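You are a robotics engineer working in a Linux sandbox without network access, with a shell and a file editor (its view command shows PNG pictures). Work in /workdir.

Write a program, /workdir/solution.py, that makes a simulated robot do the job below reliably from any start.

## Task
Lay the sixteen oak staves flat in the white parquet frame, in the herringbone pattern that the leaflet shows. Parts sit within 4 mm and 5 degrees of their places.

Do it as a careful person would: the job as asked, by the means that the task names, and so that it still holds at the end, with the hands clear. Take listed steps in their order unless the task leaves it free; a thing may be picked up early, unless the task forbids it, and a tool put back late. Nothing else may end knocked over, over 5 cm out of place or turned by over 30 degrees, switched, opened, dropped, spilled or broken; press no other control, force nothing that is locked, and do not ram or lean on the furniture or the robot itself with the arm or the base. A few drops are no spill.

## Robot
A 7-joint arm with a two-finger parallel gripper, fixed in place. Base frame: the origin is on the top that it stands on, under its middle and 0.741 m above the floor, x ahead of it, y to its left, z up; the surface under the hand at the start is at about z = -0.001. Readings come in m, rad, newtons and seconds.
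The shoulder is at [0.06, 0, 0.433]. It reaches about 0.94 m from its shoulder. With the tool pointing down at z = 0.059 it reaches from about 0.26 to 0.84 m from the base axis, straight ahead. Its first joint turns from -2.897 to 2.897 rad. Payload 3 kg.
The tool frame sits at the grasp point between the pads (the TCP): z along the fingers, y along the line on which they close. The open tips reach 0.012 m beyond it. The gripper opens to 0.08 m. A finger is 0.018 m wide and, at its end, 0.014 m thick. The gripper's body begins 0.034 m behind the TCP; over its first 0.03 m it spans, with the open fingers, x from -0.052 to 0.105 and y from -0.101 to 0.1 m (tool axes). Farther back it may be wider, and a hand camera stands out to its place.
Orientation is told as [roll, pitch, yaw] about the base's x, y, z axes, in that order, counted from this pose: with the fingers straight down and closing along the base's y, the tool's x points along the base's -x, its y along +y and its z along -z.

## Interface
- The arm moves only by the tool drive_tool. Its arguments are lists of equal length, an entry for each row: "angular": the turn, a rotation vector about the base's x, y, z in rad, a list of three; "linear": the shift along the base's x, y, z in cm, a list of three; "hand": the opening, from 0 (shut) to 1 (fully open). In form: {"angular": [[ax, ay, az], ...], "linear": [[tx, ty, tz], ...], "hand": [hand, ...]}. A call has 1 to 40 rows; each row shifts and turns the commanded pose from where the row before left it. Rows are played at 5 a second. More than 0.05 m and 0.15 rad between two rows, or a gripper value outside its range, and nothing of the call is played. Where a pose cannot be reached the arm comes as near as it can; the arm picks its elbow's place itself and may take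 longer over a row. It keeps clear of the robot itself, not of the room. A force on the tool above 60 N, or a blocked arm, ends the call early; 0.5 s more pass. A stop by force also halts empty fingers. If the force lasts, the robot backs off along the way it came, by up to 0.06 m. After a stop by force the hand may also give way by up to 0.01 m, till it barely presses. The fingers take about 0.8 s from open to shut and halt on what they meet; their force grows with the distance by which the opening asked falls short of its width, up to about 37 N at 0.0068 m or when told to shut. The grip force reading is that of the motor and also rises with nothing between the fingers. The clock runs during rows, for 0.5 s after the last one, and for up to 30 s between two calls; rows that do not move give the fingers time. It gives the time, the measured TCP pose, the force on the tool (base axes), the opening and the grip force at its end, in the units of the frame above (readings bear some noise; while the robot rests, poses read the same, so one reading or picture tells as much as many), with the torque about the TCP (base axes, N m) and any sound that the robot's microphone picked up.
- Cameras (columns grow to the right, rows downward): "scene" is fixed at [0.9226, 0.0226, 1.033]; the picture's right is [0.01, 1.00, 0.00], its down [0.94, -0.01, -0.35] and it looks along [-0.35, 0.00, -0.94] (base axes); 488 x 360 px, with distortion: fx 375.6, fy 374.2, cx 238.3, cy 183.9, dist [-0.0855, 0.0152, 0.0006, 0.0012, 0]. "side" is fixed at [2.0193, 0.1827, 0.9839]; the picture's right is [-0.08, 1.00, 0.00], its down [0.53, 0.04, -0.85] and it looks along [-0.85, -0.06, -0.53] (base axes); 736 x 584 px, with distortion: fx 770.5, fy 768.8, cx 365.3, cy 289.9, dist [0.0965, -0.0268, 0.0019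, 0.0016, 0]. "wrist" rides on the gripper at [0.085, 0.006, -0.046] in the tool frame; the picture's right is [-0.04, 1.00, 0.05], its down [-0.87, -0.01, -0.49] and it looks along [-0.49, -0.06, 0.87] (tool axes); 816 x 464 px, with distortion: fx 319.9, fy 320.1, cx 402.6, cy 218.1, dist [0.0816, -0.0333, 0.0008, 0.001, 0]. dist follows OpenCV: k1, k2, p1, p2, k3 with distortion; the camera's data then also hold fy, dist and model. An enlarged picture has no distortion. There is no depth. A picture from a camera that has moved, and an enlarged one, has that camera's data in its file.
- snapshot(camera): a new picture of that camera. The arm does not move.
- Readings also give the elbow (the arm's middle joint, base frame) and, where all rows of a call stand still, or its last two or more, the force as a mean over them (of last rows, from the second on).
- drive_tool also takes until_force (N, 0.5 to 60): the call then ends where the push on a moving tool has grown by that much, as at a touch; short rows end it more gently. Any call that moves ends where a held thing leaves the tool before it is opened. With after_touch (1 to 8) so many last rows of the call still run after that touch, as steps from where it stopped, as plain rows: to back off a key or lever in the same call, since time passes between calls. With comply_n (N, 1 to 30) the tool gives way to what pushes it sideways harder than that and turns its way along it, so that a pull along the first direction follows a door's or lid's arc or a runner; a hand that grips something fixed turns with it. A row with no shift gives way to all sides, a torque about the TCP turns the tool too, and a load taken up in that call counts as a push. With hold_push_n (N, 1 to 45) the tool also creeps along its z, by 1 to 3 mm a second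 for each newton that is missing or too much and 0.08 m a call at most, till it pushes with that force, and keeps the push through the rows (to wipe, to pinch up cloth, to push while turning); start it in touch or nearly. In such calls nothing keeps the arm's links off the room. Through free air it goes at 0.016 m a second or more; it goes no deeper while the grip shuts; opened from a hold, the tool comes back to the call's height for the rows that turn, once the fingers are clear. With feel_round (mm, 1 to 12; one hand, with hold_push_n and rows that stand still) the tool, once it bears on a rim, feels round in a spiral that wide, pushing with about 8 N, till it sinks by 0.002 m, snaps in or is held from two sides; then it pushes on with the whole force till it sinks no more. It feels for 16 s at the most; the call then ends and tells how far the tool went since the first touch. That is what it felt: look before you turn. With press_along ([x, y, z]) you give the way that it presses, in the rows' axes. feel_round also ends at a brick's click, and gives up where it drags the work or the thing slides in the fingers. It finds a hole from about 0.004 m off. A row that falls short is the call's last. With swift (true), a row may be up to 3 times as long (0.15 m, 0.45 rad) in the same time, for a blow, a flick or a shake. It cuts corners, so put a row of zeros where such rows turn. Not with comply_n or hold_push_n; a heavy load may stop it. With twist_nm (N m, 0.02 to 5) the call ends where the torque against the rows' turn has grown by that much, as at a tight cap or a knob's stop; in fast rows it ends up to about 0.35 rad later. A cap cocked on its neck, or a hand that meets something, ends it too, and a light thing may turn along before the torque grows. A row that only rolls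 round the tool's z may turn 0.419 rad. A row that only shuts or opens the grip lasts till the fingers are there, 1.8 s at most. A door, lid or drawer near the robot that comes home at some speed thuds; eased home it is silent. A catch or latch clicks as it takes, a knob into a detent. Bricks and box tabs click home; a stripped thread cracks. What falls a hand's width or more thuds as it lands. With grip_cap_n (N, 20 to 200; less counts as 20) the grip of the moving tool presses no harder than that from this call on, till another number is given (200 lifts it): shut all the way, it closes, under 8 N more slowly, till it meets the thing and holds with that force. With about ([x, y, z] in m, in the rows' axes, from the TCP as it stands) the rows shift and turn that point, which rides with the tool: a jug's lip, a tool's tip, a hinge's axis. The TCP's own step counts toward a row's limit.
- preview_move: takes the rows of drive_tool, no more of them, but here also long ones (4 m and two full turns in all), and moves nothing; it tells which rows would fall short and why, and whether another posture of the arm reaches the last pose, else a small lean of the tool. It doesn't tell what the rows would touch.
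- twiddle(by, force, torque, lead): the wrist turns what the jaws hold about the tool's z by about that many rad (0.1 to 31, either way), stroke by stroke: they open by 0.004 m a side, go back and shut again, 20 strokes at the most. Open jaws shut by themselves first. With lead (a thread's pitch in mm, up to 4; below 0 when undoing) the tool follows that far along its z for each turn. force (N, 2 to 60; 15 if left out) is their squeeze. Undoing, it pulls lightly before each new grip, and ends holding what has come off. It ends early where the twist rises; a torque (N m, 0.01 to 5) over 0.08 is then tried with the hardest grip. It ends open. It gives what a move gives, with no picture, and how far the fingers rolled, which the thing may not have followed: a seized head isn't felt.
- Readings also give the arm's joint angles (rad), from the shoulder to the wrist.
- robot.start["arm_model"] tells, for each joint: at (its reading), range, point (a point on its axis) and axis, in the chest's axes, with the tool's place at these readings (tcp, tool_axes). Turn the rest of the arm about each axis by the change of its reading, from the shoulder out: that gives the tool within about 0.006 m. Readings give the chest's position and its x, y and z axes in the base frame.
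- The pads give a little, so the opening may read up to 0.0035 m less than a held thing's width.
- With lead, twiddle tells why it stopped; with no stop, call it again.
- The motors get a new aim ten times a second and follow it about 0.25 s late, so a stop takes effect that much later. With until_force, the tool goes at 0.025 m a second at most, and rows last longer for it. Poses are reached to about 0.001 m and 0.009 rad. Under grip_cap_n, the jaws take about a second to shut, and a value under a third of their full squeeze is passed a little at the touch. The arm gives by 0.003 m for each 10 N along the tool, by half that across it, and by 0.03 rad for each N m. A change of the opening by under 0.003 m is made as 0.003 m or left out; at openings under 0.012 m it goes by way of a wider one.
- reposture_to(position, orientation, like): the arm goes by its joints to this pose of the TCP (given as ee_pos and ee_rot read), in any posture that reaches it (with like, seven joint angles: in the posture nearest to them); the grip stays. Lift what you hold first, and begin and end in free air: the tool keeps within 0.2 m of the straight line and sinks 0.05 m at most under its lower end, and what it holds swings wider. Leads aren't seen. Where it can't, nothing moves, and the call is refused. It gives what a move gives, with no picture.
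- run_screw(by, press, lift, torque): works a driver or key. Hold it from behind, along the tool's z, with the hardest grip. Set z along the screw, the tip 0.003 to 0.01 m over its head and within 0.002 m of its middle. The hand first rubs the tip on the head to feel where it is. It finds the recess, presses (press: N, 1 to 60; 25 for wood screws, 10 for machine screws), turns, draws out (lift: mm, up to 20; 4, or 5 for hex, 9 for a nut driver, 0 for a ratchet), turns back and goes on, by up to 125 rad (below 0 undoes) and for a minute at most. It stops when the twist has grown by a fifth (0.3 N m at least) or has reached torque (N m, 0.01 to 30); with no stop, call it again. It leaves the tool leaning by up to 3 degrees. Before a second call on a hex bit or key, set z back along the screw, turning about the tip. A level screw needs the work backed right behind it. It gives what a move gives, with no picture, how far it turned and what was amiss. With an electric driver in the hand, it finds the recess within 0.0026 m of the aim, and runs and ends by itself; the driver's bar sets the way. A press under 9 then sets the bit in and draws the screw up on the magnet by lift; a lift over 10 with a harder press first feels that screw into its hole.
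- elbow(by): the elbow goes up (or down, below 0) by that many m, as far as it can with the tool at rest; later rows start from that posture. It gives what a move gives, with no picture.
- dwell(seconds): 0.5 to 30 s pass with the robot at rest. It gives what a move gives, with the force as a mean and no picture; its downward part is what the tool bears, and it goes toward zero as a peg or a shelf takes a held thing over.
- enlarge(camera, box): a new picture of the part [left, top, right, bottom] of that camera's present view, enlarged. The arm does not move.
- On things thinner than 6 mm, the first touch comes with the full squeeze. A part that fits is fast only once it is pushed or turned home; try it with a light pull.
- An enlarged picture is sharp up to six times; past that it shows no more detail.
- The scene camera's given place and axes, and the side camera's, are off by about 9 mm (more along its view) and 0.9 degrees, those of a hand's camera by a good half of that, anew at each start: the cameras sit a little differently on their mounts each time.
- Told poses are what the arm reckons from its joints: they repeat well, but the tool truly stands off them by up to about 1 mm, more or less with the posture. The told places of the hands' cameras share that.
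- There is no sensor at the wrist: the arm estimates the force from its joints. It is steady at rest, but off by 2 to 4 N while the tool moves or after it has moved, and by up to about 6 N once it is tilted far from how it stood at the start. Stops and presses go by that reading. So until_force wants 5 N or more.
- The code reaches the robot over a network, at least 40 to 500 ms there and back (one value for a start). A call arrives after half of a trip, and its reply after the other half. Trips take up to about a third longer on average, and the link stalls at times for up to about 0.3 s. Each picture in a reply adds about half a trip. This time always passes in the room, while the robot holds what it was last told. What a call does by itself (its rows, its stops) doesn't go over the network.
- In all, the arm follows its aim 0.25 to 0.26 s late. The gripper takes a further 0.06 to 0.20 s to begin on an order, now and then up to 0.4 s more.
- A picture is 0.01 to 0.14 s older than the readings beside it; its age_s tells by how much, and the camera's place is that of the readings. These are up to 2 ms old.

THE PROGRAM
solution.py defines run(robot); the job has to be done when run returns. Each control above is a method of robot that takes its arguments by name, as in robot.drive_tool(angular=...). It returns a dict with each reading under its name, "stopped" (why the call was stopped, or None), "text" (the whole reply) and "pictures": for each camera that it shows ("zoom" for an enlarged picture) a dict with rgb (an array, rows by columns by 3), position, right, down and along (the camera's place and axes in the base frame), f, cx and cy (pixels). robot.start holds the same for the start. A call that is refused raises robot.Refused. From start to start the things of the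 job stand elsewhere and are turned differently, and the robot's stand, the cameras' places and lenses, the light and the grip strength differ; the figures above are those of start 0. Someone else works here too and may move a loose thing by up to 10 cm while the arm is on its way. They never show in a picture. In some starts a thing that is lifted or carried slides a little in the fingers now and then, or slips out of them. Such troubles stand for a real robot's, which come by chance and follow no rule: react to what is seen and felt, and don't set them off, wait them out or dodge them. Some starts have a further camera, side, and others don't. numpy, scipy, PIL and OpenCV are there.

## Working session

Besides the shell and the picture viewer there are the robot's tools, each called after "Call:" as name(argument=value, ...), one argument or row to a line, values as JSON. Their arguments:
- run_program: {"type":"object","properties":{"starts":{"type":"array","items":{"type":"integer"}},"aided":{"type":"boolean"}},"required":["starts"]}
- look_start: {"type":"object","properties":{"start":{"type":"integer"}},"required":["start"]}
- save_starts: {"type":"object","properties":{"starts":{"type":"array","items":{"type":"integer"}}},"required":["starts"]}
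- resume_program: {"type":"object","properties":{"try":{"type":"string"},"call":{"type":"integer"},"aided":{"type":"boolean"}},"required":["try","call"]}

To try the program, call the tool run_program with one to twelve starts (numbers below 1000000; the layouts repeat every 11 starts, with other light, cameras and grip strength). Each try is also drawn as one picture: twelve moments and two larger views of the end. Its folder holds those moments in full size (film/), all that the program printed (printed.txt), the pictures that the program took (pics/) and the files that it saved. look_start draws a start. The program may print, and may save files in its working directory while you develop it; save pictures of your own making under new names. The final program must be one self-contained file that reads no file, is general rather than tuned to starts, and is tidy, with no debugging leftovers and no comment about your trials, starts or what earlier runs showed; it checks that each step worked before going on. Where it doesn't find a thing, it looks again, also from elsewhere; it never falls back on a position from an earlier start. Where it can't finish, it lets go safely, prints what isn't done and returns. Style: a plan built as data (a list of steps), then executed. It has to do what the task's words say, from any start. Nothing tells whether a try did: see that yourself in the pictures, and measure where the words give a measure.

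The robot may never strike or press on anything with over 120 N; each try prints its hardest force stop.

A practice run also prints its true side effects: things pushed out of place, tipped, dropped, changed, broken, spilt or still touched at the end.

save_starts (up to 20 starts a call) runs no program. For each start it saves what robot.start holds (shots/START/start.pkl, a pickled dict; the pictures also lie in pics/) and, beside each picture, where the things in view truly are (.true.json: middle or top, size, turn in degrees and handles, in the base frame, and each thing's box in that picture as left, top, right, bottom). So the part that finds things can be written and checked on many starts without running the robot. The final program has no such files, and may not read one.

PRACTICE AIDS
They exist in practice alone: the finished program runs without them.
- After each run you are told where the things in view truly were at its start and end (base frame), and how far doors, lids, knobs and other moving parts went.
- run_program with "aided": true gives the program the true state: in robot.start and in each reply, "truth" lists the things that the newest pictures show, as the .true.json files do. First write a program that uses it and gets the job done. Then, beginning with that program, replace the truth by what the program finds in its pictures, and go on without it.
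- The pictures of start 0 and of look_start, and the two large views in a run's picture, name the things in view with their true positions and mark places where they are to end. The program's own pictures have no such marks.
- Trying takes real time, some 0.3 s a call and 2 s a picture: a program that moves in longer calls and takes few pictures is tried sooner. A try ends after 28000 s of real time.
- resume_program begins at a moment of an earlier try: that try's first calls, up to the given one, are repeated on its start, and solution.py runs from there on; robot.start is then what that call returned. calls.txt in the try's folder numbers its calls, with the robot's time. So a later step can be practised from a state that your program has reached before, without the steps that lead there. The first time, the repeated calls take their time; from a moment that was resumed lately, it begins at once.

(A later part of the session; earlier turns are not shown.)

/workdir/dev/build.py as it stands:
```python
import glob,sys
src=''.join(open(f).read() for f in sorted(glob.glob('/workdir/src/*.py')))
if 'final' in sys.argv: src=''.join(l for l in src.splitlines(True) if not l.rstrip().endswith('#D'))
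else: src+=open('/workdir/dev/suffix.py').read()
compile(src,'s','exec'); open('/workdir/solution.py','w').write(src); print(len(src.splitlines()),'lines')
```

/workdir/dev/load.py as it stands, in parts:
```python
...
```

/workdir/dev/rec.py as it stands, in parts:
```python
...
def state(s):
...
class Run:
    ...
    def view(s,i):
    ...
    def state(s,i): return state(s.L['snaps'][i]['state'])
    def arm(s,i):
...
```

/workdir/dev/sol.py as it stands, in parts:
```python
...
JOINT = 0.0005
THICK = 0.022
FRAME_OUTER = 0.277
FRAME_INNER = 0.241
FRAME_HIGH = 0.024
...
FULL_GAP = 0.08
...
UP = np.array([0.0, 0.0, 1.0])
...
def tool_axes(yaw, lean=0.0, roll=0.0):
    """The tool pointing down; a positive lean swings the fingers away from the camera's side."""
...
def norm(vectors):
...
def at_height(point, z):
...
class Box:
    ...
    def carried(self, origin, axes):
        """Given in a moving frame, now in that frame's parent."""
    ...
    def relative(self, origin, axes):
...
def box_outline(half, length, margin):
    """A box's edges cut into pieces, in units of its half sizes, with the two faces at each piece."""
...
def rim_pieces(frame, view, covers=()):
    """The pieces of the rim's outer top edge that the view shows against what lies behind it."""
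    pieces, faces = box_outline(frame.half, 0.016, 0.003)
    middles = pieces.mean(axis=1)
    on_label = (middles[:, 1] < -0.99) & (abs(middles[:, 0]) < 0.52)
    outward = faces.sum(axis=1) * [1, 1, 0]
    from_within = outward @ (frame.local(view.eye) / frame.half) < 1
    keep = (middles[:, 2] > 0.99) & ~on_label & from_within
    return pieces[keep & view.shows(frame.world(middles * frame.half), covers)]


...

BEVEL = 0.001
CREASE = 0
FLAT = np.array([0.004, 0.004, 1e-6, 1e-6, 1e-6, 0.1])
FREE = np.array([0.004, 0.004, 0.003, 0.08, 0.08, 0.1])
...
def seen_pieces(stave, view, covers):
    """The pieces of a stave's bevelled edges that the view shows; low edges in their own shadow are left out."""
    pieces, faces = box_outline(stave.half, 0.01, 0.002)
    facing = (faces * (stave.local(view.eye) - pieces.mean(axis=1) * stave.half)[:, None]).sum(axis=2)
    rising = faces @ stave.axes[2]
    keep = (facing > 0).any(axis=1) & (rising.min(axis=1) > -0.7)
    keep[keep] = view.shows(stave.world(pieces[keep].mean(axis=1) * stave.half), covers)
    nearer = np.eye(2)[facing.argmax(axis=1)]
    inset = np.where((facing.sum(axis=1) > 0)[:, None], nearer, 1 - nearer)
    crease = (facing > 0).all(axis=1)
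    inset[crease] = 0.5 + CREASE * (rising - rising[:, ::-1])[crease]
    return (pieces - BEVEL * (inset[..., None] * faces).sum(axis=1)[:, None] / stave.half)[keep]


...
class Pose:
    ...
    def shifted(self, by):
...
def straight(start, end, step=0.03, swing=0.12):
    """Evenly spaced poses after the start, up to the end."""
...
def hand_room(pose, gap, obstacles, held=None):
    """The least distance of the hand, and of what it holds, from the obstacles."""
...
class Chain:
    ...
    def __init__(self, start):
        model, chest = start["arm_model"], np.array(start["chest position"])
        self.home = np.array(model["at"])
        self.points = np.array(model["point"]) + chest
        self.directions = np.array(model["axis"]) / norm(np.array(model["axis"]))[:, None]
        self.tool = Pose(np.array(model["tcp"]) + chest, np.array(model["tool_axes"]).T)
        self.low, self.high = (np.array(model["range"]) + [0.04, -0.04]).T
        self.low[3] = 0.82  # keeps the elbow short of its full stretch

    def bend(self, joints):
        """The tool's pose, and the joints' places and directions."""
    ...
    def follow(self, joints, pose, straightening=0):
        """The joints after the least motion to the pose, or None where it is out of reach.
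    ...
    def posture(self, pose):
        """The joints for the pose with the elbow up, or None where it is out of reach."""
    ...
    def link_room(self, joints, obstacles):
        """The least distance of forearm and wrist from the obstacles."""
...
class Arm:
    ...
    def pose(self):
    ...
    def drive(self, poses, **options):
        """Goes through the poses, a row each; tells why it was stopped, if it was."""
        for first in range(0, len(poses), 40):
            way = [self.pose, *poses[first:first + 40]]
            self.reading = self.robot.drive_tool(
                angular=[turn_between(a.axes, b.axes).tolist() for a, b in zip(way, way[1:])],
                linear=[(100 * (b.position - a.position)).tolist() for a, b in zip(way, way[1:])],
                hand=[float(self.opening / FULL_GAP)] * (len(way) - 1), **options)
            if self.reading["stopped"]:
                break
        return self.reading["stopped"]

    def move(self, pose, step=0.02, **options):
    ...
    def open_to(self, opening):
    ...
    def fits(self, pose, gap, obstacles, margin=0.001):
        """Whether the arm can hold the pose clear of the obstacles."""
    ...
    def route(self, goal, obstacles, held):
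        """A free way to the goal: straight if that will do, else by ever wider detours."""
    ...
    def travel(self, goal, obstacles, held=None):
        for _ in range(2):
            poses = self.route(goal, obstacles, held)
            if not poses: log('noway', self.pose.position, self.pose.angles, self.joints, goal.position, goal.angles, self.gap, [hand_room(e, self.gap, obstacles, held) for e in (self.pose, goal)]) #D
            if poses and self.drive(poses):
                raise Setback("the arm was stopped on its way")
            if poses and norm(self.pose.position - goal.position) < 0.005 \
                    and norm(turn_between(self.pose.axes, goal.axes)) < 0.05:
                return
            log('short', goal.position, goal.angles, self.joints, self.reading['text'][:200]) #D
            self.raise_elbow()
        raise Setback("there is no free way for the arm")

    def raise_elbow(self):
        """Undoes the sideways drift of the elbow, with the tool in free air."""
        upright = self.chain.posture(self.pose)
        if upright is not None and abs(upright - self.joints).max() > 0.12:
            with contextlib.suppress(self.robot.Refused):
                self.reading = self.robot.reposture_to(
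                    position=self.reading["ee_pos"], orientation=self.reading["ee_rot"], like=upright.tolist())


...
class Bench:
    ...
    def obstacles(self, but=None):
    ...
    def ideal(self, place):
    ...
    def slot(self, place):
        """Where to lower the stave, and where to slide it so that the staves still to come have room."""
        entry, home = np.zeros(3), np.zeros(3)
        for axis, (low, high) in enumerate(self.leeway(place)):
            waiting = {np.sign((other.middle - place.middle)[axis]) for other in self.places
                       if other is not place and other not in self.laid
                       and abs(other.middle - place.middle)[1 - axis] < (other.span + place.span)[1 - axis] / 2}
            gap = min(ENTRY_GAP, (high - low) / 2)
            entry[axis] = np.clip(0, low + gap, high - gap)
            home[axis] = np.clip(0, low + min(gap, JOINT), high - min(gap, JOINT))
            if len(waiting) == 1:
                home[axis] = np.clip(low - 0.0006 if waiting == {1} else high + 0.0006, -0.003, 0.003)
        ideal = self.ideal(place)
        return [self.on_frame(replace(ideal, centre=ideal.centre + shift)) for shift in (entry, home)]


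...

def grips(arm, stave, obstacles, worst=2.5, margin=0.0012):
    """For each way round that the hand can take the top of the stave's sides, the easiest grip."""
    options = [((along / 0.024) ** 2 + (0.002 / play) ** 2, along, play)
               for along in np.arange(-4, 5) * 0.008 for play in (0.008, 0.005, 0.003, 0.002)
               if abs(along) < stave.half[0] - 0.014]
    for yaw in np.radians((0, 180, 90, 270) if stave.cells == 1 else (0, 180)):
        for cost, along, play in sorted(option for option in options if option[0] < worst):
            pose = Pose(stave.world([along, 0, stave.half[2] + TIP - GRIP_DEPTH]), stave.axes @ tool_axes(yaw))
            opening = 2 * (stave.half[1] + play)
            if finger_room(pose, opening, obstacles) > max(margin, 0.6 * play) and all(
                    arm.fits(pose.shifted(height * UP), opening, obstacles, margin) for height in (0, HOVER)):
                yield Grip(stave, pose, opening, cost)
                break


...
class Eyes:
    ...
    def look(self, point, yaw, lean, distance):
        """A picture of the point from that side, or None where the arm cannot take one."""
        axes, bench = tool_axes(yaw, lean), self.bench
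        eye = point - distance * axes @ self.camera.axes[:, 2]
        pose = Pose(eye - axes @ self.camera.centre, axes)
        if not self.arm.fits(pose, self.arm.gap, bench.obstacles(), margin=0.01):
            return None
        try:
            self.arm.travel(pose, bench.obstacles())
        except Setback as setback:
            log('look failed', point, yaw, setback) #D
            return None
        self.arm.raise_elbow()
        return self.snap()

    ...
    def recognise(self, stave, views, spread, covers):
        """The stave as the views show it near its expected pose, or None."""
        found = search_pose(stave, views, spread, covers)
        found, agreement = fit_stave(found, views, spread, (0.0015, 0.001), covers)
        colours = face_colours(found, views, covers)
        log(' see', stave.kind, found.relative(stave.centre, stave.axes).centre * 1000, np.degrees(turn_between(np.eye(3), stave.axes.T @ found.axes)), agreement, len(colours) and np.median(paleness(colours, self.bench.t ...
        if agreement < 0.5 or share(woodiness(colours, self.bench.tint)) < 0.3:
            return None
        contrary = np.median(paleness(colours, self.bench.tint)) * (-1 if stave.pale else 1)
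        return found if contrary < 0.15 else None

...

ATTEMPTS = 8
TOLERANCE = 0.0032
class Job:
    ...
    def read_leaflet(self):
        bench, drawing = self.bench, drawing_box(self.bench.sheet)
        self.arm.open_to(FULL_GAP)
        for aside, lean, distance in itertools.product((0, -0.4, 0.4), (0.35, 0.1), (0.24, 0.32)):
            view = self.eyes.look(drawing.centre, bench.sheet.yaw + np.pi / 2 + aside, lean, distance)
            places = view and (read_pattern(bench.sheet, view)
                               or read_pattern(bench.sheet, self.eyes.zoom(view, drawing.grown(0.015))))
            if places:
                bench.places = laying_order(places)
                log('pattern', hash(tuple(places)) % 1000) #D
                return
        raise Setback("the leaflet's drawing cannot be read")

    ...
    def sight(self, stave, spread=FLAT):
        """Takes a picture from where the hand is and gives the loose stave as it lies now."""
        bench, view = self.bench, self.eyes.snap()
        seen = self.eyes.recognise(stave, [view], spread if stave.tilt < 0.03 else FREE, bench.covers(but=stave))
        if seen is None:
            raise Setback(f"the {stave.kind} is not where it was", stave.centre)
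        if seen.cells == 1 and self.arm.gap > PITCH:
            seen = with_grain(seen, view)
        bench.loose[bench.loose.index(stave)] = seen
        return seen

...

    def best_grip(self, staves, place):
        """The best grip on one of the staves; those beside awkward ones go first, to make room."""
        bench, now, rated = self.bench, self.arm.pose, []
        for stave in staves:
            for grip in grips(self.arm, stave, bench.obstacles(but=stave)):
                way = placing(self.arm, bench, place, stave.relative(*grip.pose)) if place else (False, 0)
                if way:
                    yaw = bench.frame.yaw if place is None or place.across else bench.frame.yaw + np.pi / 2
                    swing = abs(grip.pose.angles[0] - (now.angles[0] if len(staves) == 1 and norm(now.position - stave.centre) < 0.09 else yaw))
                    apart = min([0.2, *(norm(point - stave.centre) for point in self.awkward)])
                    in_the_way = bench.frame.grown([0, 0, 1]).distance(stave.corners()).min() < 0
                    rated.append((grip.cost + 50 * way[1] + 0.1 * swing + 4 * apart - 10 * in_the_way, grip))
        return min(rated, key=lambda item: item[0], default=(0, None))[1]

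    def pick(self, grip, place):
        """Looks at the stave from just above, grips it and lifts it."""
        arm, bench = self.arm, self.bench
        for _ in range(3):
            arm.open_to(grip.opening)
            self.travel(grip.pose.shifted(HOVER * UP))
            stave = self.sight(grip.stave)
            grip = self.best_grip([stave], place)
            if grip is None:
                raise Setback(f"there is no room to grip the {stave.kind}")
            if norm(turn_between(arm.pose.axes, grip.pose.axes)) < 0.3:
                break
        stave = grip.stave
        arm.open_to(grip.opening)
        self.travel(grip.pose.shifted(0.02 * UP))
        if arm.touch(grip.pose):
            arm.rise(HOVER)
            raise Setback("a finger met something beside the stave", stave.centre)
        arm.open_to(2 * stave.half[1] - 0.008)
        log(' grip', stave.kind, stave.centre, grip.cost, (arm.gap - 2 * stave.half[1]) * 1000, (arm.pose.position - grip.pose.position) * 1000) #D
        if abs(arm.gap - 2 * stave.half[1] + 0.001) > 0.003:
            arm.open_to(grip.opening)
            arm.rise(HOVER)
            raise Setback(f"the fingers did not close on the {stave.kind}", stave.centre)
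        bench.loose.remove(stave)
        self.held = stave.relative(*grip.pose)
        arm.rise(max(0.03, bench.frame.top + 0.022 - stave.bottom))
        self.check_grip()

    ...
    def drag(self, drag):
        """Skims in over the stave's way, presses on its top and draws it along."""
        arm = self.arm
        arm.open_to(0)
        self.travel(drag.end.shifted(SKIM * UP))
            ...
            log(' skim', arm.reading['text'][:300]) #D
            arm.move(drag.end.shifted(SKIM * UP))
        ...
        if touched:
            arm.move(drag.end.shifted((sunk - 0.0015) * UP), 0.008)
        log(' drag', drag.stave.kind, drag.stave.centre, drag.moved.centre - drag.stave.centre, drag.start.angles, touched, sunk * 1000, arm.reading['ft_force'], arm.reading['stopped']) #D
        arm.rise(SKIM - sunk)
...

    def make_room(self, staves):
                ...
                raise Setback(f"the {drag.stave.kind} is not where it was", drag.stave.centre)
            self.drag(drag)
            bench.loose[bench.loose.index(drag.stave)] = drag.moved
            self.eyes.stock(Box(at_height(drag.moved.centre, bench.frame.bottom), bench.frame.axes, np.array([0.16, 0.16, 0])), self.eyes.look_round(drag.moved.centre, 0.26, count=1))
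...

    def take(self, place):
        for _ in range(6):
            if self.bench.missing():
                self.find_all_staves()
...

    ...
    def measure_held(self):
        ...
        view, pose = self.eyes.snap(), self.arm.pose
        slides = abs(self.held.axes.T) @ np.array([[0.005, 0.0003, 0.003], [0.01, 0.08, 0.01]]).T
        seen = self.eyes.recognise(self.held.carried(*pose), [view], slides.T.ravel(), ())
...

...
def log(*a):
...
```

```bash
cd /workdir && awk '$2>590 && $2<690' runs/010_start8/calls.txt | tr '\n' ';' | sed 's/ s drive_tool//g'; ls runs/010_start8/film | head -30
```

```text
293 593.1;294 596.3 s reposture_to;295 596.4 s snapshot;296 601.8;297 603.5 s reposture_to;298 603.6 s snapshot;299 621.9;300 622.0 s snapshot;301 624.0;302 625.5;303 632.9;304 634.4;305 637.6;306 638.3;307 639.1;308 644.8;309 646.1 s reposture_to;310 646.1 s snapshot;311 648.5;312 649.7;313 651.0;314 652.2;315 653.7;316 662.4;317 664.1 s reposture_to;318 664.2 s snapshot;319 670.1;320 671.1 s reposture_to;321 671.1 s snapshot;00_0s.png
01_41s.png
02_103s.png
03_153s.png
04_250s.png
05_348s.png
06_542s.png
07_778s.png
08_965s.png
09_1137s.png
10_1405s.png
11_1606s.png
```

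```bash
cd /workdir/dev && python3 -c "
from rec import *
r=Run(8); i=[k for k,p in enumerate(r.pics) if '/311_' in p or '/310_' in p][0]; print(i,r.pics[i])
a=r.arm(i); b,_=r.state(i); print(a.pose.position,a.pose.angles,a.joints,a.gap)
v=r.view(i); cam=Box(*v.told,np.zeros(3)).relative(*a.pose)
axes=tool_axes(1.43,-.25); eye=np.array([.109,-.238,-.007])-.38*axes@cam.axes[:,2]; g=Pose(eye-axes@cam.centre,axes)
q=a.joints
for p in a.route(g,b.obstacles(),None): q=a.chain.follow(q,p); print(p.position,q,a.chain.bend(q)[1][5])
"
```

```text
46 /workdir/runs/010_start8/pics/310_wrist.png
[ 0.108  -0.2815  0.1821] [ 1.382 -0.251 -0.002] [-1.044  0.031 -0.616  2.869 -2.051  0.005 -0.99 ] 0.0
  route 507 9
[ 0.1054 -0.2799  0.1914] [-1.0555 -0.0194 -0.6395  2.891  -2.0718  0.0023 -1.1186] [ 0.0285 -0.2563  0.4015]
[ 0.1028 -0.2783  0.2008] [-1.0875 -0.0694 -0.6507  2.9131 -2.0808 -0.0082 -1.2662] [ 0.0195 -0.2484  0.4076]
[ 0.1002 -0.2766  0.2101] [-1.1455 -0.1139 -0.6403  2.9328 -2.0837 -0.0296 -1.4212] [ 0.0097 -0.2405  0.4129]
[ 0.0976 -0.275   0.2195] [-1.2343 -0.1485 -0.6002  2.9475 -2.086  -0.0661 -1.5736] [-0.0004 -0.2336  0.4176]
[ 0.095  -0.2734  0.2288] [-1.3499 -0.1701 -0.5279  2.9513 -2.1065 -0.1201 -1.6979] [-0.0103 -0.2297  0.4227]
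[ 0.0924 -0.2718  0.2381] [-1.4352 -0.1828 -0.475   2.9392 -2.1674 -0.1822 -1.7689] [-0.0194 -0.2311  0.429 ]
[ 0.0898 -0.2702  0.2475] [-1.4609 -0.1932 -0.4769  2.9195 -2.2404 -0.2423 -1.8233] [-0.0283 -0.2347  0.4356]
[ 0.0898 -0.2702  0.2475] [-1.4609 -0.1932 -0.4769  2.9195 -2.2404 -0.2423 -1.8233] [-0.0283 -0.2347  0.4356]
[ 0.0936 -0.2759  0.2523] [-1.6473 -0.1937 -0.1879  2.8718 -2.3568 -0.2538 -1.495 ] [-0.0091 -0.2565  0.4515]
[ 0.0973 -0.2815  0.2571] [-1.8364 -0.1975  0.097   2.8227 -2.4678 -0.2738 -1.1787] [ 0.0131 -0.2764  0.4656]
[ 0.1011 -0.2872  0.2619] [-2.014  -0.2052  0.3572  2.775  -2.5623 -0.3003 -0.8926] [ 0.0358 -0.2932  0.4771]
[ 0.1048 -0.2929  0.2667] [-2.1758 -0.2162  0.5849  2.7296 -2.6347 -0.332  -0.6452] [ 0.0568 -0.3074  0.486 ]
[ 0.1086 -0.2986  0.2715] [-2.3226 -0.2302  0.7811  2.6863 -2.684  -0.3681 -0.4369] [ 0.0748 -0.3197  0.4929]
[ 0.1123 -0.3043  0.2763] [-2.4565 -0.2477  0.9491  2.6447 -2.7111 -0.4078 -0.2648] [ 0.0894 -0.3309  0.4985]
[ 0.1161 -0.31    0.2812] [-2.5784 -0.2701  1.0914  2.6045 -2.7174 -0.4508 -0.1248] [ 0.1006 -0.3415  0.5033]
```

```bash
cd /workdir && cat > dev/ed.py <<'EOF'
import glob
def ed(name,*pairs):
    p=glob.glob(f'/workdir/src/{name}*.py')[0]; s=open(p).read()
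    for a,b in zip(pairs[::2],pairs[1::2]):
        if isinstance(a,tuple):
            i=s.index(a[0]); j=s.index(a[1],i+1) if a[1] else len(s); s=s[:i]+b+s[j:]
        else:
            assert s.count(a)==1,(s.count(a),a); s=s.replace(a,b)
    open(p,'w').write(s)
EOF
cd dev; python3 - <<'EOF'
from ed import ed
ed('d_',"BEVEL = 0.001\nCREASE = 0\n","","""    rising = faces @ stave.axes[2]
    keep = (facing > 0).any(axis=1) & (rising.min(axis=1) > -0.7)""","""    keep = (facing > 0).any(axis=1) & ((faces @ stave.axes[2]).min(axis=1) > -0.7)""",
"""    crease = (facing > 0).all(axis=1)
    inset[crease] = 0.5 + CREASE * (rising - rising[:, ::-1])[crease]
""","""    inset[(facing > 0).all(axis=1)] = 0.5
""")
ed('a_',"THICK = 0.022\n","THICK = 0.022\nBEVEL = 0.0015\n")
ed('b_',"box_outline(frame.half, 0.016, 0.003)","box_outline(frame.half, 0.012, 0.003)")
ed('e_',"""        self.low[3] = 0.82  # keeps the elbow short of its full stretch
""","""        # The elbow stays short of its full stretch, and the wrist is not twisted in towards the shoulder.
        self.low[3], self.low[4], self.high[4] = 0.82, -1.8, 1.8
""",
"""            if self.reading["stopped"]:
                break""","""            if self.reading["stopped"] and 'as much as was asked' not in self.reading["stopped"]: log('STOP', self.reading["stopped"], self.pose.position, self.joints, self.reading['ft_force']) #D
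            if 'sound' in self.reading["text"] or 'thud' in self.reading['text']: log('SOUND', self.reading['text'][-150:].replace('\\n', ' ')) #D
            if self.reading["stopped"]:
                break""",
("    def raise_elbow",None),'''    def at_ease(self, pose):
        """Whether the arm holds the pose without being folded up or twisted."""
        joints = self.chain.posture(pose)
        return joints is not None and (abs(joints[2:5]) < [0.5, 2.93, 1.1]).all()

    def untwist(self, obstacles, held=None):
        """Undoes the sideways drift of the elbow, where there is room for the tool to sway."""
        upright = self.chain.posture(self.pose)
        if upright is None or abs(upright - self.joints).max() < 0.2:
            return
        for joints in np.linspace(self.joints, upright, 7):
            if min(hand_room(self.chain.bend(joints)[0], self.gap, obstacles, held),
                   self.chain.link_room(joints, obstacles)) < 0.012:
                return
        with contextlib.suppress(self.robot.Refused):
            self.reading = self.robot.reposture_to(
                position=self.reading["ee_pos"], orientation=self.reading["ee_rot"], like=upright.tolist())


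''',"""        for _ in range(2):
            poses = self.route""","""        for again in (False, True):
            if again or (held is None and norm(goal.position - self.pose.position) > 0.05):
                self.untwist(obstacles, held)
            poses = self.route""","            self.raise_elbow()\n","")
ed('g_',"        self.arm.raise_elbow()\n","","if not self.arm.fits(pose, self.arm.gap, bench.obstacles(), margin=0.01):","if not (self.arm.at_ease(pose) and self.arm.fits(pose, self.arm.gap, bench.obstacles(), margin=0.01)):","agreement < 0.5 or","agreement < 0.6 or")
ed('f_',"low - 0.0006 if waiting == {1} else high + 0.0006","low - 0.0003 if waiting == {1} else high + 0.0003","def grips(arm, stave, obstacles, worst=2.5, margin=0.0012):","def grips(arm, stave, obstacles, worst=2.5, margin=0.002):","max(margin, 0.6 * play)","margin + 0.5 * (play - 0.002)")
ed('h_',"        self.arm.raise_elbow()\n","",
"            arm.move(drag.end.shifted((sunk - 0.0015) * UP), 0.008)\n","""            first, last = (pose.shifted((sunk - 0.002) * UP) for pose in (drag.start, drag.end))
            arm.drive([first] * 3 + straight(first, last, 0.006) + [last])
""",
"def best_grip(self, staves, place):","def best_grip(self, staves, place, margin=0.002):","for grip in grips(self.arm, stave, bench.obstacles(but=stave)):","for grip in grips(self.arm, stave, bench.obstacles(but=stave), margin=margin):","grip = self.best_grip([stave], place)","grip = self.best_grip([stave], place, margin=0.0007)",
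"self.held = stave.relative(*grip.pose)","self.held = stave.relative(at_height(grip.pose.position, arm.pose.position[2]), grip.pose.axes)",
("        slides = abs","        if seen is None:"),"""        expected, seen = self.held.carried(*pose), None
        for sinking in (0.003, 0.00003):
            slides = np.array([[0.005, 0.0003, sinking], [0.005, 0.08, 0.005]]) @ abs(self.held.axes)
            if seen is None or abs(seen.centre[2] - expected.centre[2]) < 0.0015:
                seen = self.eyes.recognise(expected, [view], slides.ravel(), ()) or seen
""","ATTEMPTS = 8","ATTEMPTS = 3","for _ in range(6):\n            if self.bench.missing","for _ in range(4):\n            if self.bench.missing",
"        self.arm.open_to(FULL_GAP)\n        for aside","        self.arm.open_to(FULL_GAP)\n        for aside",
"            self.drag(drag)\n            bench.loose[","            self.drag(drag)\n            bench.loose[")
EOF
python3 -c "
import pickle,numpy as np
Q=np.array([[*(d:=pickle.load(open(f'/workdir/shots/{s}/start.pkl','rb')))['joint angles'],*d['ee_pos']] for s in range(20)]); print(Q.min(0),Q.max(0))"
python3 build.py; python3 t7.py 5
```

```text
[-0.768  -0.248  -0.799   2.344  -0.236   0.508  -0.777   0.2985 -0.308
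  0.2383] [1.03   0.185  0.061  2.674  0.009  0.78   1.035  0.5592 0.4026 0.3321]
1868 lines
5: 0.1S6 0.1 0.2 0.1 0.1 0.1 0.1 park(0.14,True) park(0.14,True) park(0.14,True) park(0.14,True) [1 [ 0.19 -0.  ] NONE 54s] 0.1 0.1 0.1 0.1 0.1 [1 [ 0.06 -0.15] True [ 0.01 -0.12] sw0.0 [-1.6 -0.9 -0. ] 10s] 0.1 [3 [ 0.77 -0.35] True [-0.02  0.04] sw0.0 [-0.5  0.2  0. ] 9s] 
```

Call:
run_program(
  starts=[0,1,2,3,4,5],
  aided=true,
)

```text
start 0: the program ran to its end; ended at 570 s after 189 calls; force stops 0; side effects: none; picture: runs/011_start0/film.png
truly, at the start (base frame, m): parquet frame middle [0.51, 0.067, 0.01], turned 50.0 degrees; short pale stave middle [0.293, -0.107, 0.01], turned 131.0 degrees; square pale stave middle [0.223, -0.038, 0.01], turned 132.0 degrees; long dark stave middle [0.57, 0.234, 0.01], turned 142.0 degrees; long dark stave middle [0.802, 0.146, 0.01], turned 136.0 degrees; long dark stave middle [0.844, 0.215, 0.01], turned 155.0 degrees; short dark stave middle [0.39, -0.211, 0.01], turned -55.0 degrees; square dark stave middle [0.582, 0.4, 0.01], turned 144.0 degrees; square pale stave middle [0.171, -0.076, 0.01], turned 137.0 degrees; short pale stave middle [0.232, -0.161, 0.01], turned 99.0 degrees; long pale stave middle [0.448, -0.182, 0.01], turned 110.0 degrees; long pale stave middle [0.696, 0.253, 0.01], turned -30.0 degrees; long pale stave middle [0.724, 0.122, 0.01], turned -68.0 degrees; long pale stave middle [0.334, -0.013, 0.01], turned 127.0 degrees; square dark stave middle [0.657, 0.457, 0.01], turned 154.0 degrees; short dark stave middle [0.701, 0.338, 0.01], turned 148.0 degrees
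truly, at the end (base frame, m): parquet frame middle [0.51, 0.067, 0.01], turned 50.0 degrees; short pale stave middle [0.391, 0.071, 0.021], turned 50.0 degrees; square pale stave middle [0.223, -0.038, 0.01], turned 132.0 degrees; long dark stave middle [0.57, 0.234, 0.01], turned 142.0 degrees; long dark stave middle [0.802, 0.146, 0.01], turned 136.0 degrees; long dark stave middle [0.844, 0.215, 0.01], turned 155.0 degrees; short dark stave middle [0.39, -0.211, 0.01], turned -55.0 degrees; square dark stave middle [0.582, 0.4, 0.01], turned 144.0 degrees; square pale stave middle [0.176, -0.08, 0.01], turned 128.0 degrees; short pale stave middle [0.232, -0.161, 0.01], turned 99.0 degrees; long pale stave middle [0.448, -0.182, 0.01], turned 110.0 degrees; long pale stave middle [0.696, 0.253, 0.01], turned -30.0 degrees; long pale stave middle [0.724, 0.122, 0.01], turned -68.0 degrees; long pale stave middle [0.334, -0.013, 0.01], turned 127.0 degrees; square dark stave middle [0.657, 0.457, 0.01], turned 154.0 degrees; short dark stave middle [0.701, 0.338, 0.01], turned 148.0 degrees
Cannot lay the square pale stave at column 1, row 5: the hand did not get over the stave.
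16

start 1: the program ran to its end; ended at 936 s after 468 calls; force stops 0; side effects: none; picture: runs/011_start1/film.png
truly, at the start (base frame, m): parquet frame middle [0.475, 0.141, 0.01], turned 51.0 degrees; short pale stave middle [0.3, -0.068, 0.009], turned 160.0 degrees; square pale stave middle [0.532, 0.417, 0.009], turned 144.0 degrees; long dark stave middle [0.69, 0.211, 0.009], turned 147.0 degrees; long dark stave middle [0.763, 0.266, 0.009], turned 126.0 degrees; long dark stave middle [0.82, 0.335, 0.009], turned 133.0 degrees; short dark stave middle [0.658, 0.349, 0.009], turned 140.0 degrees; square dark stave middle [0.171, 0.139, 0.009], turned 106.0 degrees; square pale stave middle [0.592, 0.49, 0.009], turned 147.0 degrees; short pale stave middle [0.223, -0.139, 0.009], turned 139.0 degrees; long pale stave middle [0.461, -0.082, 0.009], turned 147.0 degrees; long pale stave middle [0.408, -0.122, 0.009], turned 141.0 degrees; long pale stave middle [0.357, -0.177, 0.009], turned 122.0 degrees; long pale stave middle [0.346, -0.005, 0.009], turned 150.0 degrees; square dark stave middle [0.17, -0.05, 0.009], turned 144.0 degrees; short dark stave middle [0.707, 0.406, 0.009], turned 126.0 degrees
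truly, at the end (base frame, m): parquet frame middle [0.475, 0.141, 0.01], turned 51.0 degrees; short pale stave middle [0.346, 0.141, 0.021], turned -129.0 degrees; square pale stave middle [0.46, 0.282, 0.021], turned 51.0 degrees; long dark stave middle [0.421, 0.107, 0.021], turned 141.0 degrees; long dark stave middle [0.427, 0.05, 0.021], turned 141.0 degrees; long dark stave middle [0.585, 0.181, 0.021], turned 141.0 degrees; short dark stave middle [0.574, 0.137, 0.021], turned 141.0 degrees; square dark stave middle [0.565, 0.093, 0.021], turned 141.0 degrees; square pale stave middle [0.365, 0.101, 0.021], turned -128.0 degrees; short pale stave middle [0.479, 0.241, 0.021], turned 51.0 degrees; long pale stave middle [0.503, 0.144, 0.021], turned -129.0 degrees; long pale stave middle [0.508, 0.087, 0.021], turned -129.0 degrees; long pale stave middle [0.516, 0.03, 0.021], turned 51.0 degrees; long pale stave middle [0.497, 0.201, 0.021], turned -129.0 degrees; square dark stave middle [0.434, 0.249, 0.021], turned 141.0 degrees; short dark stave middle [0.424, 0.206, 0.021], turned 141.0 degrees
0

start 2: the program ran to its end; ended at 515 s after 271 calls; force stops 0; side effects: stave is still touched; picture: runs/011_start2/film.png
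truly, at the start (base frame, m): parquet frame middle [0.526, 0.134, 0.003], turned 52.0 degrees; short pale stave middle [0.328, -0.059, 0.002], turned 144.0 degrees; square pale stave middle [0.243, 0.127, 0.002], turned 159.0 degrees; long dark stave middle [0.26, -0.206, 0.002], turned 130.0 degrees; long dark stave middle [0.353, 0.029, 0.002], turned 129.0 degrees; long dark stave middle [0.743, 0.431, 0.002], turned 129.0 degrees; short dark stave middle [0.744, 0.281, 0.002], turned -26.0 degrees; square dark stave middle [0.533, 0.429, 0.002], turned 130.0 degrees; square pale stave middle [0.195, -0.113, 0.002], turned 119.0 degrees; short pale stave middle [0.273, -0.113, 0.002], turned 129.0 degrees; long pale stave middle [0.472, -0.103, 0.002], turned 153.0 degrees; long pale stave middle [0.432, -0.152, 0.002], turned 152.0 degrees; long pale stave middle [0.674, 0.381, 0.002], turned -24.0 degrees; long pale stave middle [0.699, 0.239, 0.002], turned 154.0 degrees; square dark stave middle [0.558, 0.498, 0.002], turned 127.0 degrees; short dark stave middle [0.824, 0.332, 0.002], turned 126.0 degrees
truly, at the end (base frame, m): parquet frame middle [0.526, 0.134, 0.003], turned 52.0 degrees; short pale stave middle [0.328, -0.059, 0.002], turned 144.0 degrees; square pale stave middle [0.509, 0.275, 0.048], turned -128.0 degrees; long dark stave middle [0.481, 0.04, 0.014], turned 142.0 degrees; long dark stave middle [0.472, 0.099, 0.014], turned 143.0 degrees; long dark stave middle [0.743, 0.431, 0.002], turned 129.0 degrees; short dark stave middle [0.473, 0.199, 0.014], turned -37.0 degrees; square dark stave middle [0.533, 0.429, 0.002], turned 130.0 degrees; square pale stave middle [0.415, 0.091, 0.014], turned -128.0 degrees; short pale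 stave middle [0.395, 0.132, 0.014], turned 52.0 degrees; long pale stave middle [0.472, -0.103, 0.002], turned 153.0 degrees; long pale stave middle [0.432, -0.152, 0.002], turned 152.0 degrees; long pale stave middle [0.674, 0.381, 0.002], turned -24.0 degrees; long pale stave middle [0.699, 0.239, 0.002], turned 154.0 degrees; square dark stave middle [0.481, 0.243, 0.014], turned 142.0 degrees; short dark stave middle [0.824, 0.332, 0.002], turned 126.0 degrees
Cannot lay the square pale stave at column 6, row 6: the square pale stave does not sit in the fingers as expected.
10

start 3: the program ran to its end; ended at 1116 s after 547 calls; force stops 0; side effects: none; picture: runs/011_start3/film.png
truly, at the start (base frame, m): parquet frame middle [0.525, 0.119, 0.003], turned 47.0 degrees; short pale stave middle [0.299, -0.06, 0.002], turned 134.0 degrees; square pale stave middle [0.554, 0.544, 0.002], turned 154.0 degrees; long dark stave middle [0.714, 0.196, 0.002], turned 133.0 degrees; long dark stave middle [0.458, -0.1, 0.002], turned -40.0 degrees; long dark stave middle [0.814, 0.318, 0.002], turned 106.0 degrees; short dark stave middle [0.664, 0.347, 0.002], turned 117.0 degrees; square dark stave middle [0.17, -0.054, 0.002], turned 153.0 degrees; square pale stave middle [0.624, 0.276, 0.002], turned 115.0 degrees; short pale stave middle [0.242, -0.144, 0.002], turned 151.0 degrees; long pale stave middle [0.284, 0.089, 0.002], turned -62.0 degrees; long pale stave middle [0.56, 0.356, 0.002], turned 134.0 degrees; long pale stave middle [0.345, -0.227, 0.002], turned 156.0 degrees; long pale stave middle [0.767, 0.231, 0.002], turned 140.0 degrees; square dark stave middle [0.222, 0.032, 0.002], turned 89.0 degrees; short dark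 stave middle [0.712, 0.422, 0.002], turned 125.0 degrees
truly, at the end (base frame, m): parquet frame middle [0.525, 0.119, 0.003], turned 47.0 degrees; short pale stave middle [0.395, 0.128, 0.014], turned 47.0 degrees; square pale stave middle [0.519, 0.261, 0.014], turned -132.0 degrees; long dark stave middle [0.466, 0.145, 0.014], turned 137.0 degrees; long dark stave middle [0.467, 0.088, 0.014], turned -43.0 degrees; long dark stave middle [0.637, 0.151, 0.014], turned 137.0 degrees; short dark stave middle [0.479, 0.188, 0.014], turned 137.0 degrees; square dark stave middle [0.491, 0.231, 0.014], turned 137.0 degrees; square pale stave middle [0.411, 0.086, 0.014], turned 47.0 degrees; short pale stave middle [0.535, 0.219, 0.014], turned 47.0 degrees; long pale stave middle [0.553, 0.063, 0.014], turned -133.0 degrees; long pale stave middle [0.551, 0.177, 0.014], turned 47.0 degrees; long pale stave middle [0.551, 0.12, 0.014], turned -133.0 degrees; long pale stave middle [0.558, 0.006, 0.014], turned -133.0 degrees; square dark stave middle [0.612, 0.064, 0.014], turned 137.0 degrees; short dark stave middle [0.624, 0.107, 0.014], turned 137.0 degrees
0

start 4: the program ran to its end; ended at 795 s after 432 calls; force stops 0; side effects: none; picture: runs/011_start4/film.png
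truly, at the start (base frame, m): parquet frame middle [0.522, 0.12, 0.007], turned 44.0 degrees; short pale stave middle [0.761, 0.368, 0.006], turned 127.0 degrees; square pale stave middle [0.628, 0.429, 0.006], turned 111.0 degrees; long dark stave middle [0.305, -0.253, 0.006], turned 118.0 degrees; long dark stave middle [0.825, 0.203, 0.006], turned 134.0 degrees; long dark stave middle [0.85, 0.262, 0.006], turned 136.0 degrees; short dark stave middle [0.712, 0.3, 0.006], turned 102.0 degrees; square dark stave middle [0.271, 0.076, 0.006], turned 162.0 degrees; square pale stave middle [0.183, 0.0, 0.006], turned 110.0 degrees; short pale stave middle [0.268, -0.121, 0.006], turned 132.0 degrees; long pale stave middle [0.442, -0.117, 0.006], turned 121.0 degrees; long pale stave middle [0.399, -0.16, 0.006], turned 127.0 degrees; long pale stave middle [0.74, 0.158, 0.006], turned 119.0 degrees; long pale stave middle [0.607, 0.321, 0.006], turned -28.0 degrees; square dark stave middle [0.664, 0.364, 0.006], turned 122.0 degrees; short dark stave middle [0.319, -0.076, 0.006], turned 122.0 degrees
truly, at the end (base frame, m): parquet frame middle [0.522, 0.121, 0.007], turned 44.0 degrees; short pale stave middle [0.539, 0.219, 0.018], turned 43.0 degrees; square pale stave middle [0.409, 0.096, 0.018], turned -136.0 degrees; long dark stave middle [0.465, 0.094, 0.018], turned 134.0 degrees; long dark stave middle [0.466, 0.15, 0.018], turned 134.0 degrees; long dark stave middle [0.634, 0.146, 0.018], turned 134.0 degrees; short dark stave middle [0.482, 0.191, 0.018], turned 134.0 degrees; square dark stave middle [0.605, 0.062, 0.018], turned 133.0 degrees; square pale stave middle [0.525, 0.261, 0.018], turned -136.0 degrees; short pale stave middle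 [0.397, 0.138, 0.018], turned 44.0 degrees; long pale stave middle [0.549, 0.121, 0.018], turned 44.0 degrees; long pale stave middle [0.547, 0.064, 0.018], turned 44.0 degrees; long pale stave middle [0.548, 0.008, 0.018], turned 43.0 degrees; long pale stave middle [0.551, 0.177, 0.018], turned 44.0 degrees; square dark stave middle [0.496, 0.233, 0.018], turned 134.0 degrees; short dark stave middle [0.62, 0.104, 0.018], turned 134.0 degrees
0

start 5: the program ran to its end; ended at 353 s after 196 calls; force stops 0; side effects: stave is still touched; picture: runs/011_start5/film.png
truly, at the start (base frame, m): parquet frame middle [0.414, -0.203, 0.004], turned 2.0 degrees; short pale stave middle [0.148, -0.239, 0.003], turned 97.0 degrees; square pale stave middle [0.184, -0.004, 0.003], turned 120.0 degrees; long dark stave middle [0.771, -0.353, 0.003], turned -91.0 degrees; long dark stave middle [0.693, -0.243, 0.003], turned 92.0 degrees; long dark stave middle [0.036, -0.389, 0.003], turned 80.0 degrees; short dark stave middle [0.045, -0.268, 0.003], turned 83.0 degrees; square dark stave middle [0.056, -0.144, 0.003], turned 80.0 degrees; square pale stave middle [0.695, -0.115, 0.003], turned 77.0 degrees; short pale stave middle [0.681, -0.37, 0.003], turned 104.0 degrees; long pale stave middle [0.228, -0.386, 0.003], turned 89.0 degrees; long pale stave middle [0.14, -0.385, 0.003], turned 76.0 degrees; long pale stave middle [0.605, -0.38, 0.003], turned -84.0 degrees; long pale stave middle [0.206, -0.205, 0.003], turned 99.0 degrees; square dark stave middle [0.776, -0.069, 0.003], turned 83.0 degrees; short dark stave middle [0.764, -0.2, 0.003], turned 81.0 degrees
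truly, at the end (base frame, m): parquet frame middle [0.414, -0.203, 0.004], turned 2.0 degrees; short pale stave middle [0.148, -0.239, 0.003], turned 97.0 degrees; square pale stave middle [0.184, -0.004, 0.003], turned 120.0 degrees; long dark stave middle [0.771, -0.353, 0.003], turned -91.0 degrees; long dark stave middle [0.31, -0.226, 0.016], turned 92.0 degrees; long dark stave middle [0.391, -0.141, 0.016], turned 92.0 degrees; short dark stave middle [0.431, -0.119, 0.016], turned 92.0 degrees; square dark stave middle [0.056, -0.144, 0.003], turned 80.0 degrees; square pale stave middle [0.308, -0.145, 0.016], turned -178.0 degrees; short pale stave middle [0.328, -0.103, 0.016], turned -178.0 degrees; long pale stave middle [0.228, -0.386, 0.003], turned 89.0 degrees; long pale stave middle [0.14, -0.385, 0.003], turned 76.0 degrees; long pale stave middle [0.605, -0.38, 0.003], turned -84.0 degrees; long pale stave middle [0.207, -0.205, 0.05], turned 99.0 degrees; square dark stave middle [0.471, -0.097, 0.016], turned 92.0 degrees; short dark stave middle [0.764, -0.2, 0.003], turned 81.0 degrees
Cannot lay the square pale stave at column 6, row 6: there is no free way for the arm.
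10
```

```bash
cd /workdir; cat > dev/rep.py <<'EOF'
from rec import *
import re
for d in sorted(glob.glob(f'/workdir/runs/{sys.argv[1]}_start*'),key=lambda d:int(d.split('start')[-1])):
    r=Run(d.split('/')[-1]); b,_=state(r.L['state']); T=r.L['end']; msg=''
    if T and b.places:
        F=[t for t in T if 'frame' in t['name']]
        if F:
            c=np.array(F[0]['centre']); E=[]
            for t in T:
                if 'stave' in t['name']: E.append(min(norm((np.array(t['centre'])-c)@b.frame.axes-b.ideal(p).centre) for p in b.places if p.kind==t['name'])*1000)
            F0=[t for t in r.start['truth'] if 'frame' in t['name']]
            msg=f'ok {sum(e<4 for e in E)}/{len(E)} worst {max([e for e in E if e<10] or [0]):.1f} frame moved {norm(np.array(F0[0]["centre"])-c)*1000:.0f}'
    print('==',d.split('/')[-1],'laid',len(b.laid),msg); step=''
    for l in open(d+'/out.txt'):
        if l.startswith('STEP'): step=''.join(re.findall(r'(?:column|row) (\d)',l))
        elif re.search(sys.argv[2] if len(sys.argv)>2 else 'SETB|STOP|SOUND|Error|File|noway|^short|skim|END|failed',l): print('  ',step,l.rstrip()[:210])
EOF
cd dev; python3 rep.py 011
```

```text
== 011_start0 laid 1 ok 1/15 worst 1.2 frame moved 0
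   15  skim time: 248.3
   15 SETBACK the hand did not get over the stave 250 20 None
   15 SETBACK no square pale stave came free 454 32 None
   15  skim time: 567.7
   15 SETBACK the hand did not get over the stave 569 37 None
   15 END 569 145
== 011_start1 laid 16 ok 15/15 worst 1.9 frame moved 0
   55 noway [0.263 -0.173 0.064] [2.4 0.0 0.0] [-1.0 0.6 0.0 2.6 -2.2 0.0 -1.2] [0.261 -0.173 0.045] [2.4 0.0 0.0] 0.0552 [0.032 0.014]
   55 short [0.261 -0.173 0.045] [2.4 0.0 0.0] [-1.0 0.6 0.0 2.6 -2.2 0.0 -1.2] time: 534.2
    END 935 100
== 011_start2 laid 7 ok 6/15 worst 2.1 frame moved 0
   45 STOP stopped in row 4: the held thing left the tool; the commanded pose is now the measured one [0.760 0.291 0.064] [0.2 1.3 0.4 1.0 -0.4 0.9 -2.1] [-2.3 -0.7 -1.1]
   45 SETBACK the short dark stave slipped out of the fingers 332 32 stopped in row 4: the held thing left the tool; the commanded pose is now the measured one
   66 SETBACK the square pale stave does not sit in the fingers as expected 470 44 None
   66 STOP stopped in row 4: the held thing left the tool; the commanded pose is now the measured one [0.563 0.352 0.064] [0.4 0.8 0.2 1.9 -0.3 0.5 -0.1] [-2.2 1.0 -0.2]
   66 SETBACK the square pale stave slipped out of the fingers 489 45 stopped in row 4: the held thing left the tool; the commanded pose is now the measured one
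   66 SETBACK the square pale stave does not sit in the fingers as expected 514 49 None
   66 END 514 69
== 011_start3 laid 16 ok 15/15 worst 2.7 frame moved 0
   23 SETBACK the long dark stave is not where it was 203 23 None
   23 SETBACK the long dark stave does not go into its slot 259 32 None
   41 SETBACK the fingers did not close on the square dark stave 916 77 None
    END 1.12e+03 124
== 011_start4 laid 16 ok 15/15 worst 1.5 frame moved 1
    END 795 95
== 011_start5 laid 7 ok 6/15 worst 2.2 frame moved 0
   66 noway [0.207 -0.205 0.067] [-1.4 -0.0 -0.0] [-0.2 0.6 -0.4 2.7 2.1 0.2 -1.2] [0.219 -0.210 0.054] [-1.5 -0.0 0.0] 0.04 [0.020 0.030]
   66 short [0.219 -0.210 0.054] [-1.5 -0.0 0.0] [-0.2 0.6 -0.4 2.7 2.1 0.2 -1.2] time: 335.9
   66 noway [0.207 -0.205 0.067] [-1.4 -0.0 -0.0] [-0.2 0.6 -0.4 2.7 2.1 0.2 -1.2] [0.219 -0.210 0.054] [-1.5 -0.0 0.0] 0.04 [0.020 0.030]
   66 short [0.219 -0.210 0.054] [-1.5 -0.0 0.0] [-0.2 0.6 -0.4 2.7 2.1 0.2 -1.2] time: 335.9
   66 SETBACK there is no free way for the arm 336 34 None
   66 noway [0.207 -0.205 0.067] [-1.4 -0.0 -0.0] [-0.2 0.6 -0.4 2.7 2.1 0.2 -1.2] [0.219 -0.210 0.054] [-1.5 -0.0 0.0] 0.04 [0.020 0.030]
   66 short [0.219 -0.210 0.054] [-1.5 -0.0 0.0] [-0.2 0.6 -0.4 2.7 2.1 0.2 -1.2] time: 335.9
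   66 noway [0.207 -0.205 0.067] [-1.4 -0.0 -0.0] [-0.2 0.6 -0.4 2.7 2.1 0.2 -1.2] [0.219 -0.210 0.054] [-1.5 -0.0 0.0] 0.04 [0.020 0.030]
   66 short [0.219 -0.210 0.054] [-1.5 -0.0 0.0] [-0.2 0.6 -0.4 2.7 2.1 0.2 -1.2] time: 335.9
   66 SETBACK there is no free way for the arm 336 34 None
   66 noway [0.207 -0.205 0.067] [-1.4 -0.0 -0.0] [-0.2 0.6 -0.4 2.7 2.1 0.2 -1.2] [0.219 -0.210 0.054] [-1.5 -0.0 0.0] 0.04 [0.020 0.030]
   66 short [0.219 -0.210 0.054] [-1.5 -0.0 0.0] [-0.2 0.6 -0.4 2.7 2.1 0.2 -1.2] time: 335.9
   66 noway [0.207 -0.205 0.067] [-1.4 -0.0 -0.0] [-0.2 0.6 -0.4 2.7 2.1 0.2 -1.2] [0.219 -0.210 0.054] [-1.5 -0.0 0.0] 0.04 [0.020 0.030]
   66 short [0.219 -0.210 0.054] [-1.5 -0.0 0.0] [-0.2 0.6 -0.4 2.7 2.1 0.2 -1.2] time: 335.9
   66 SETBACK there is no free way for the arm 336 34 None
   66 END 336 57
```

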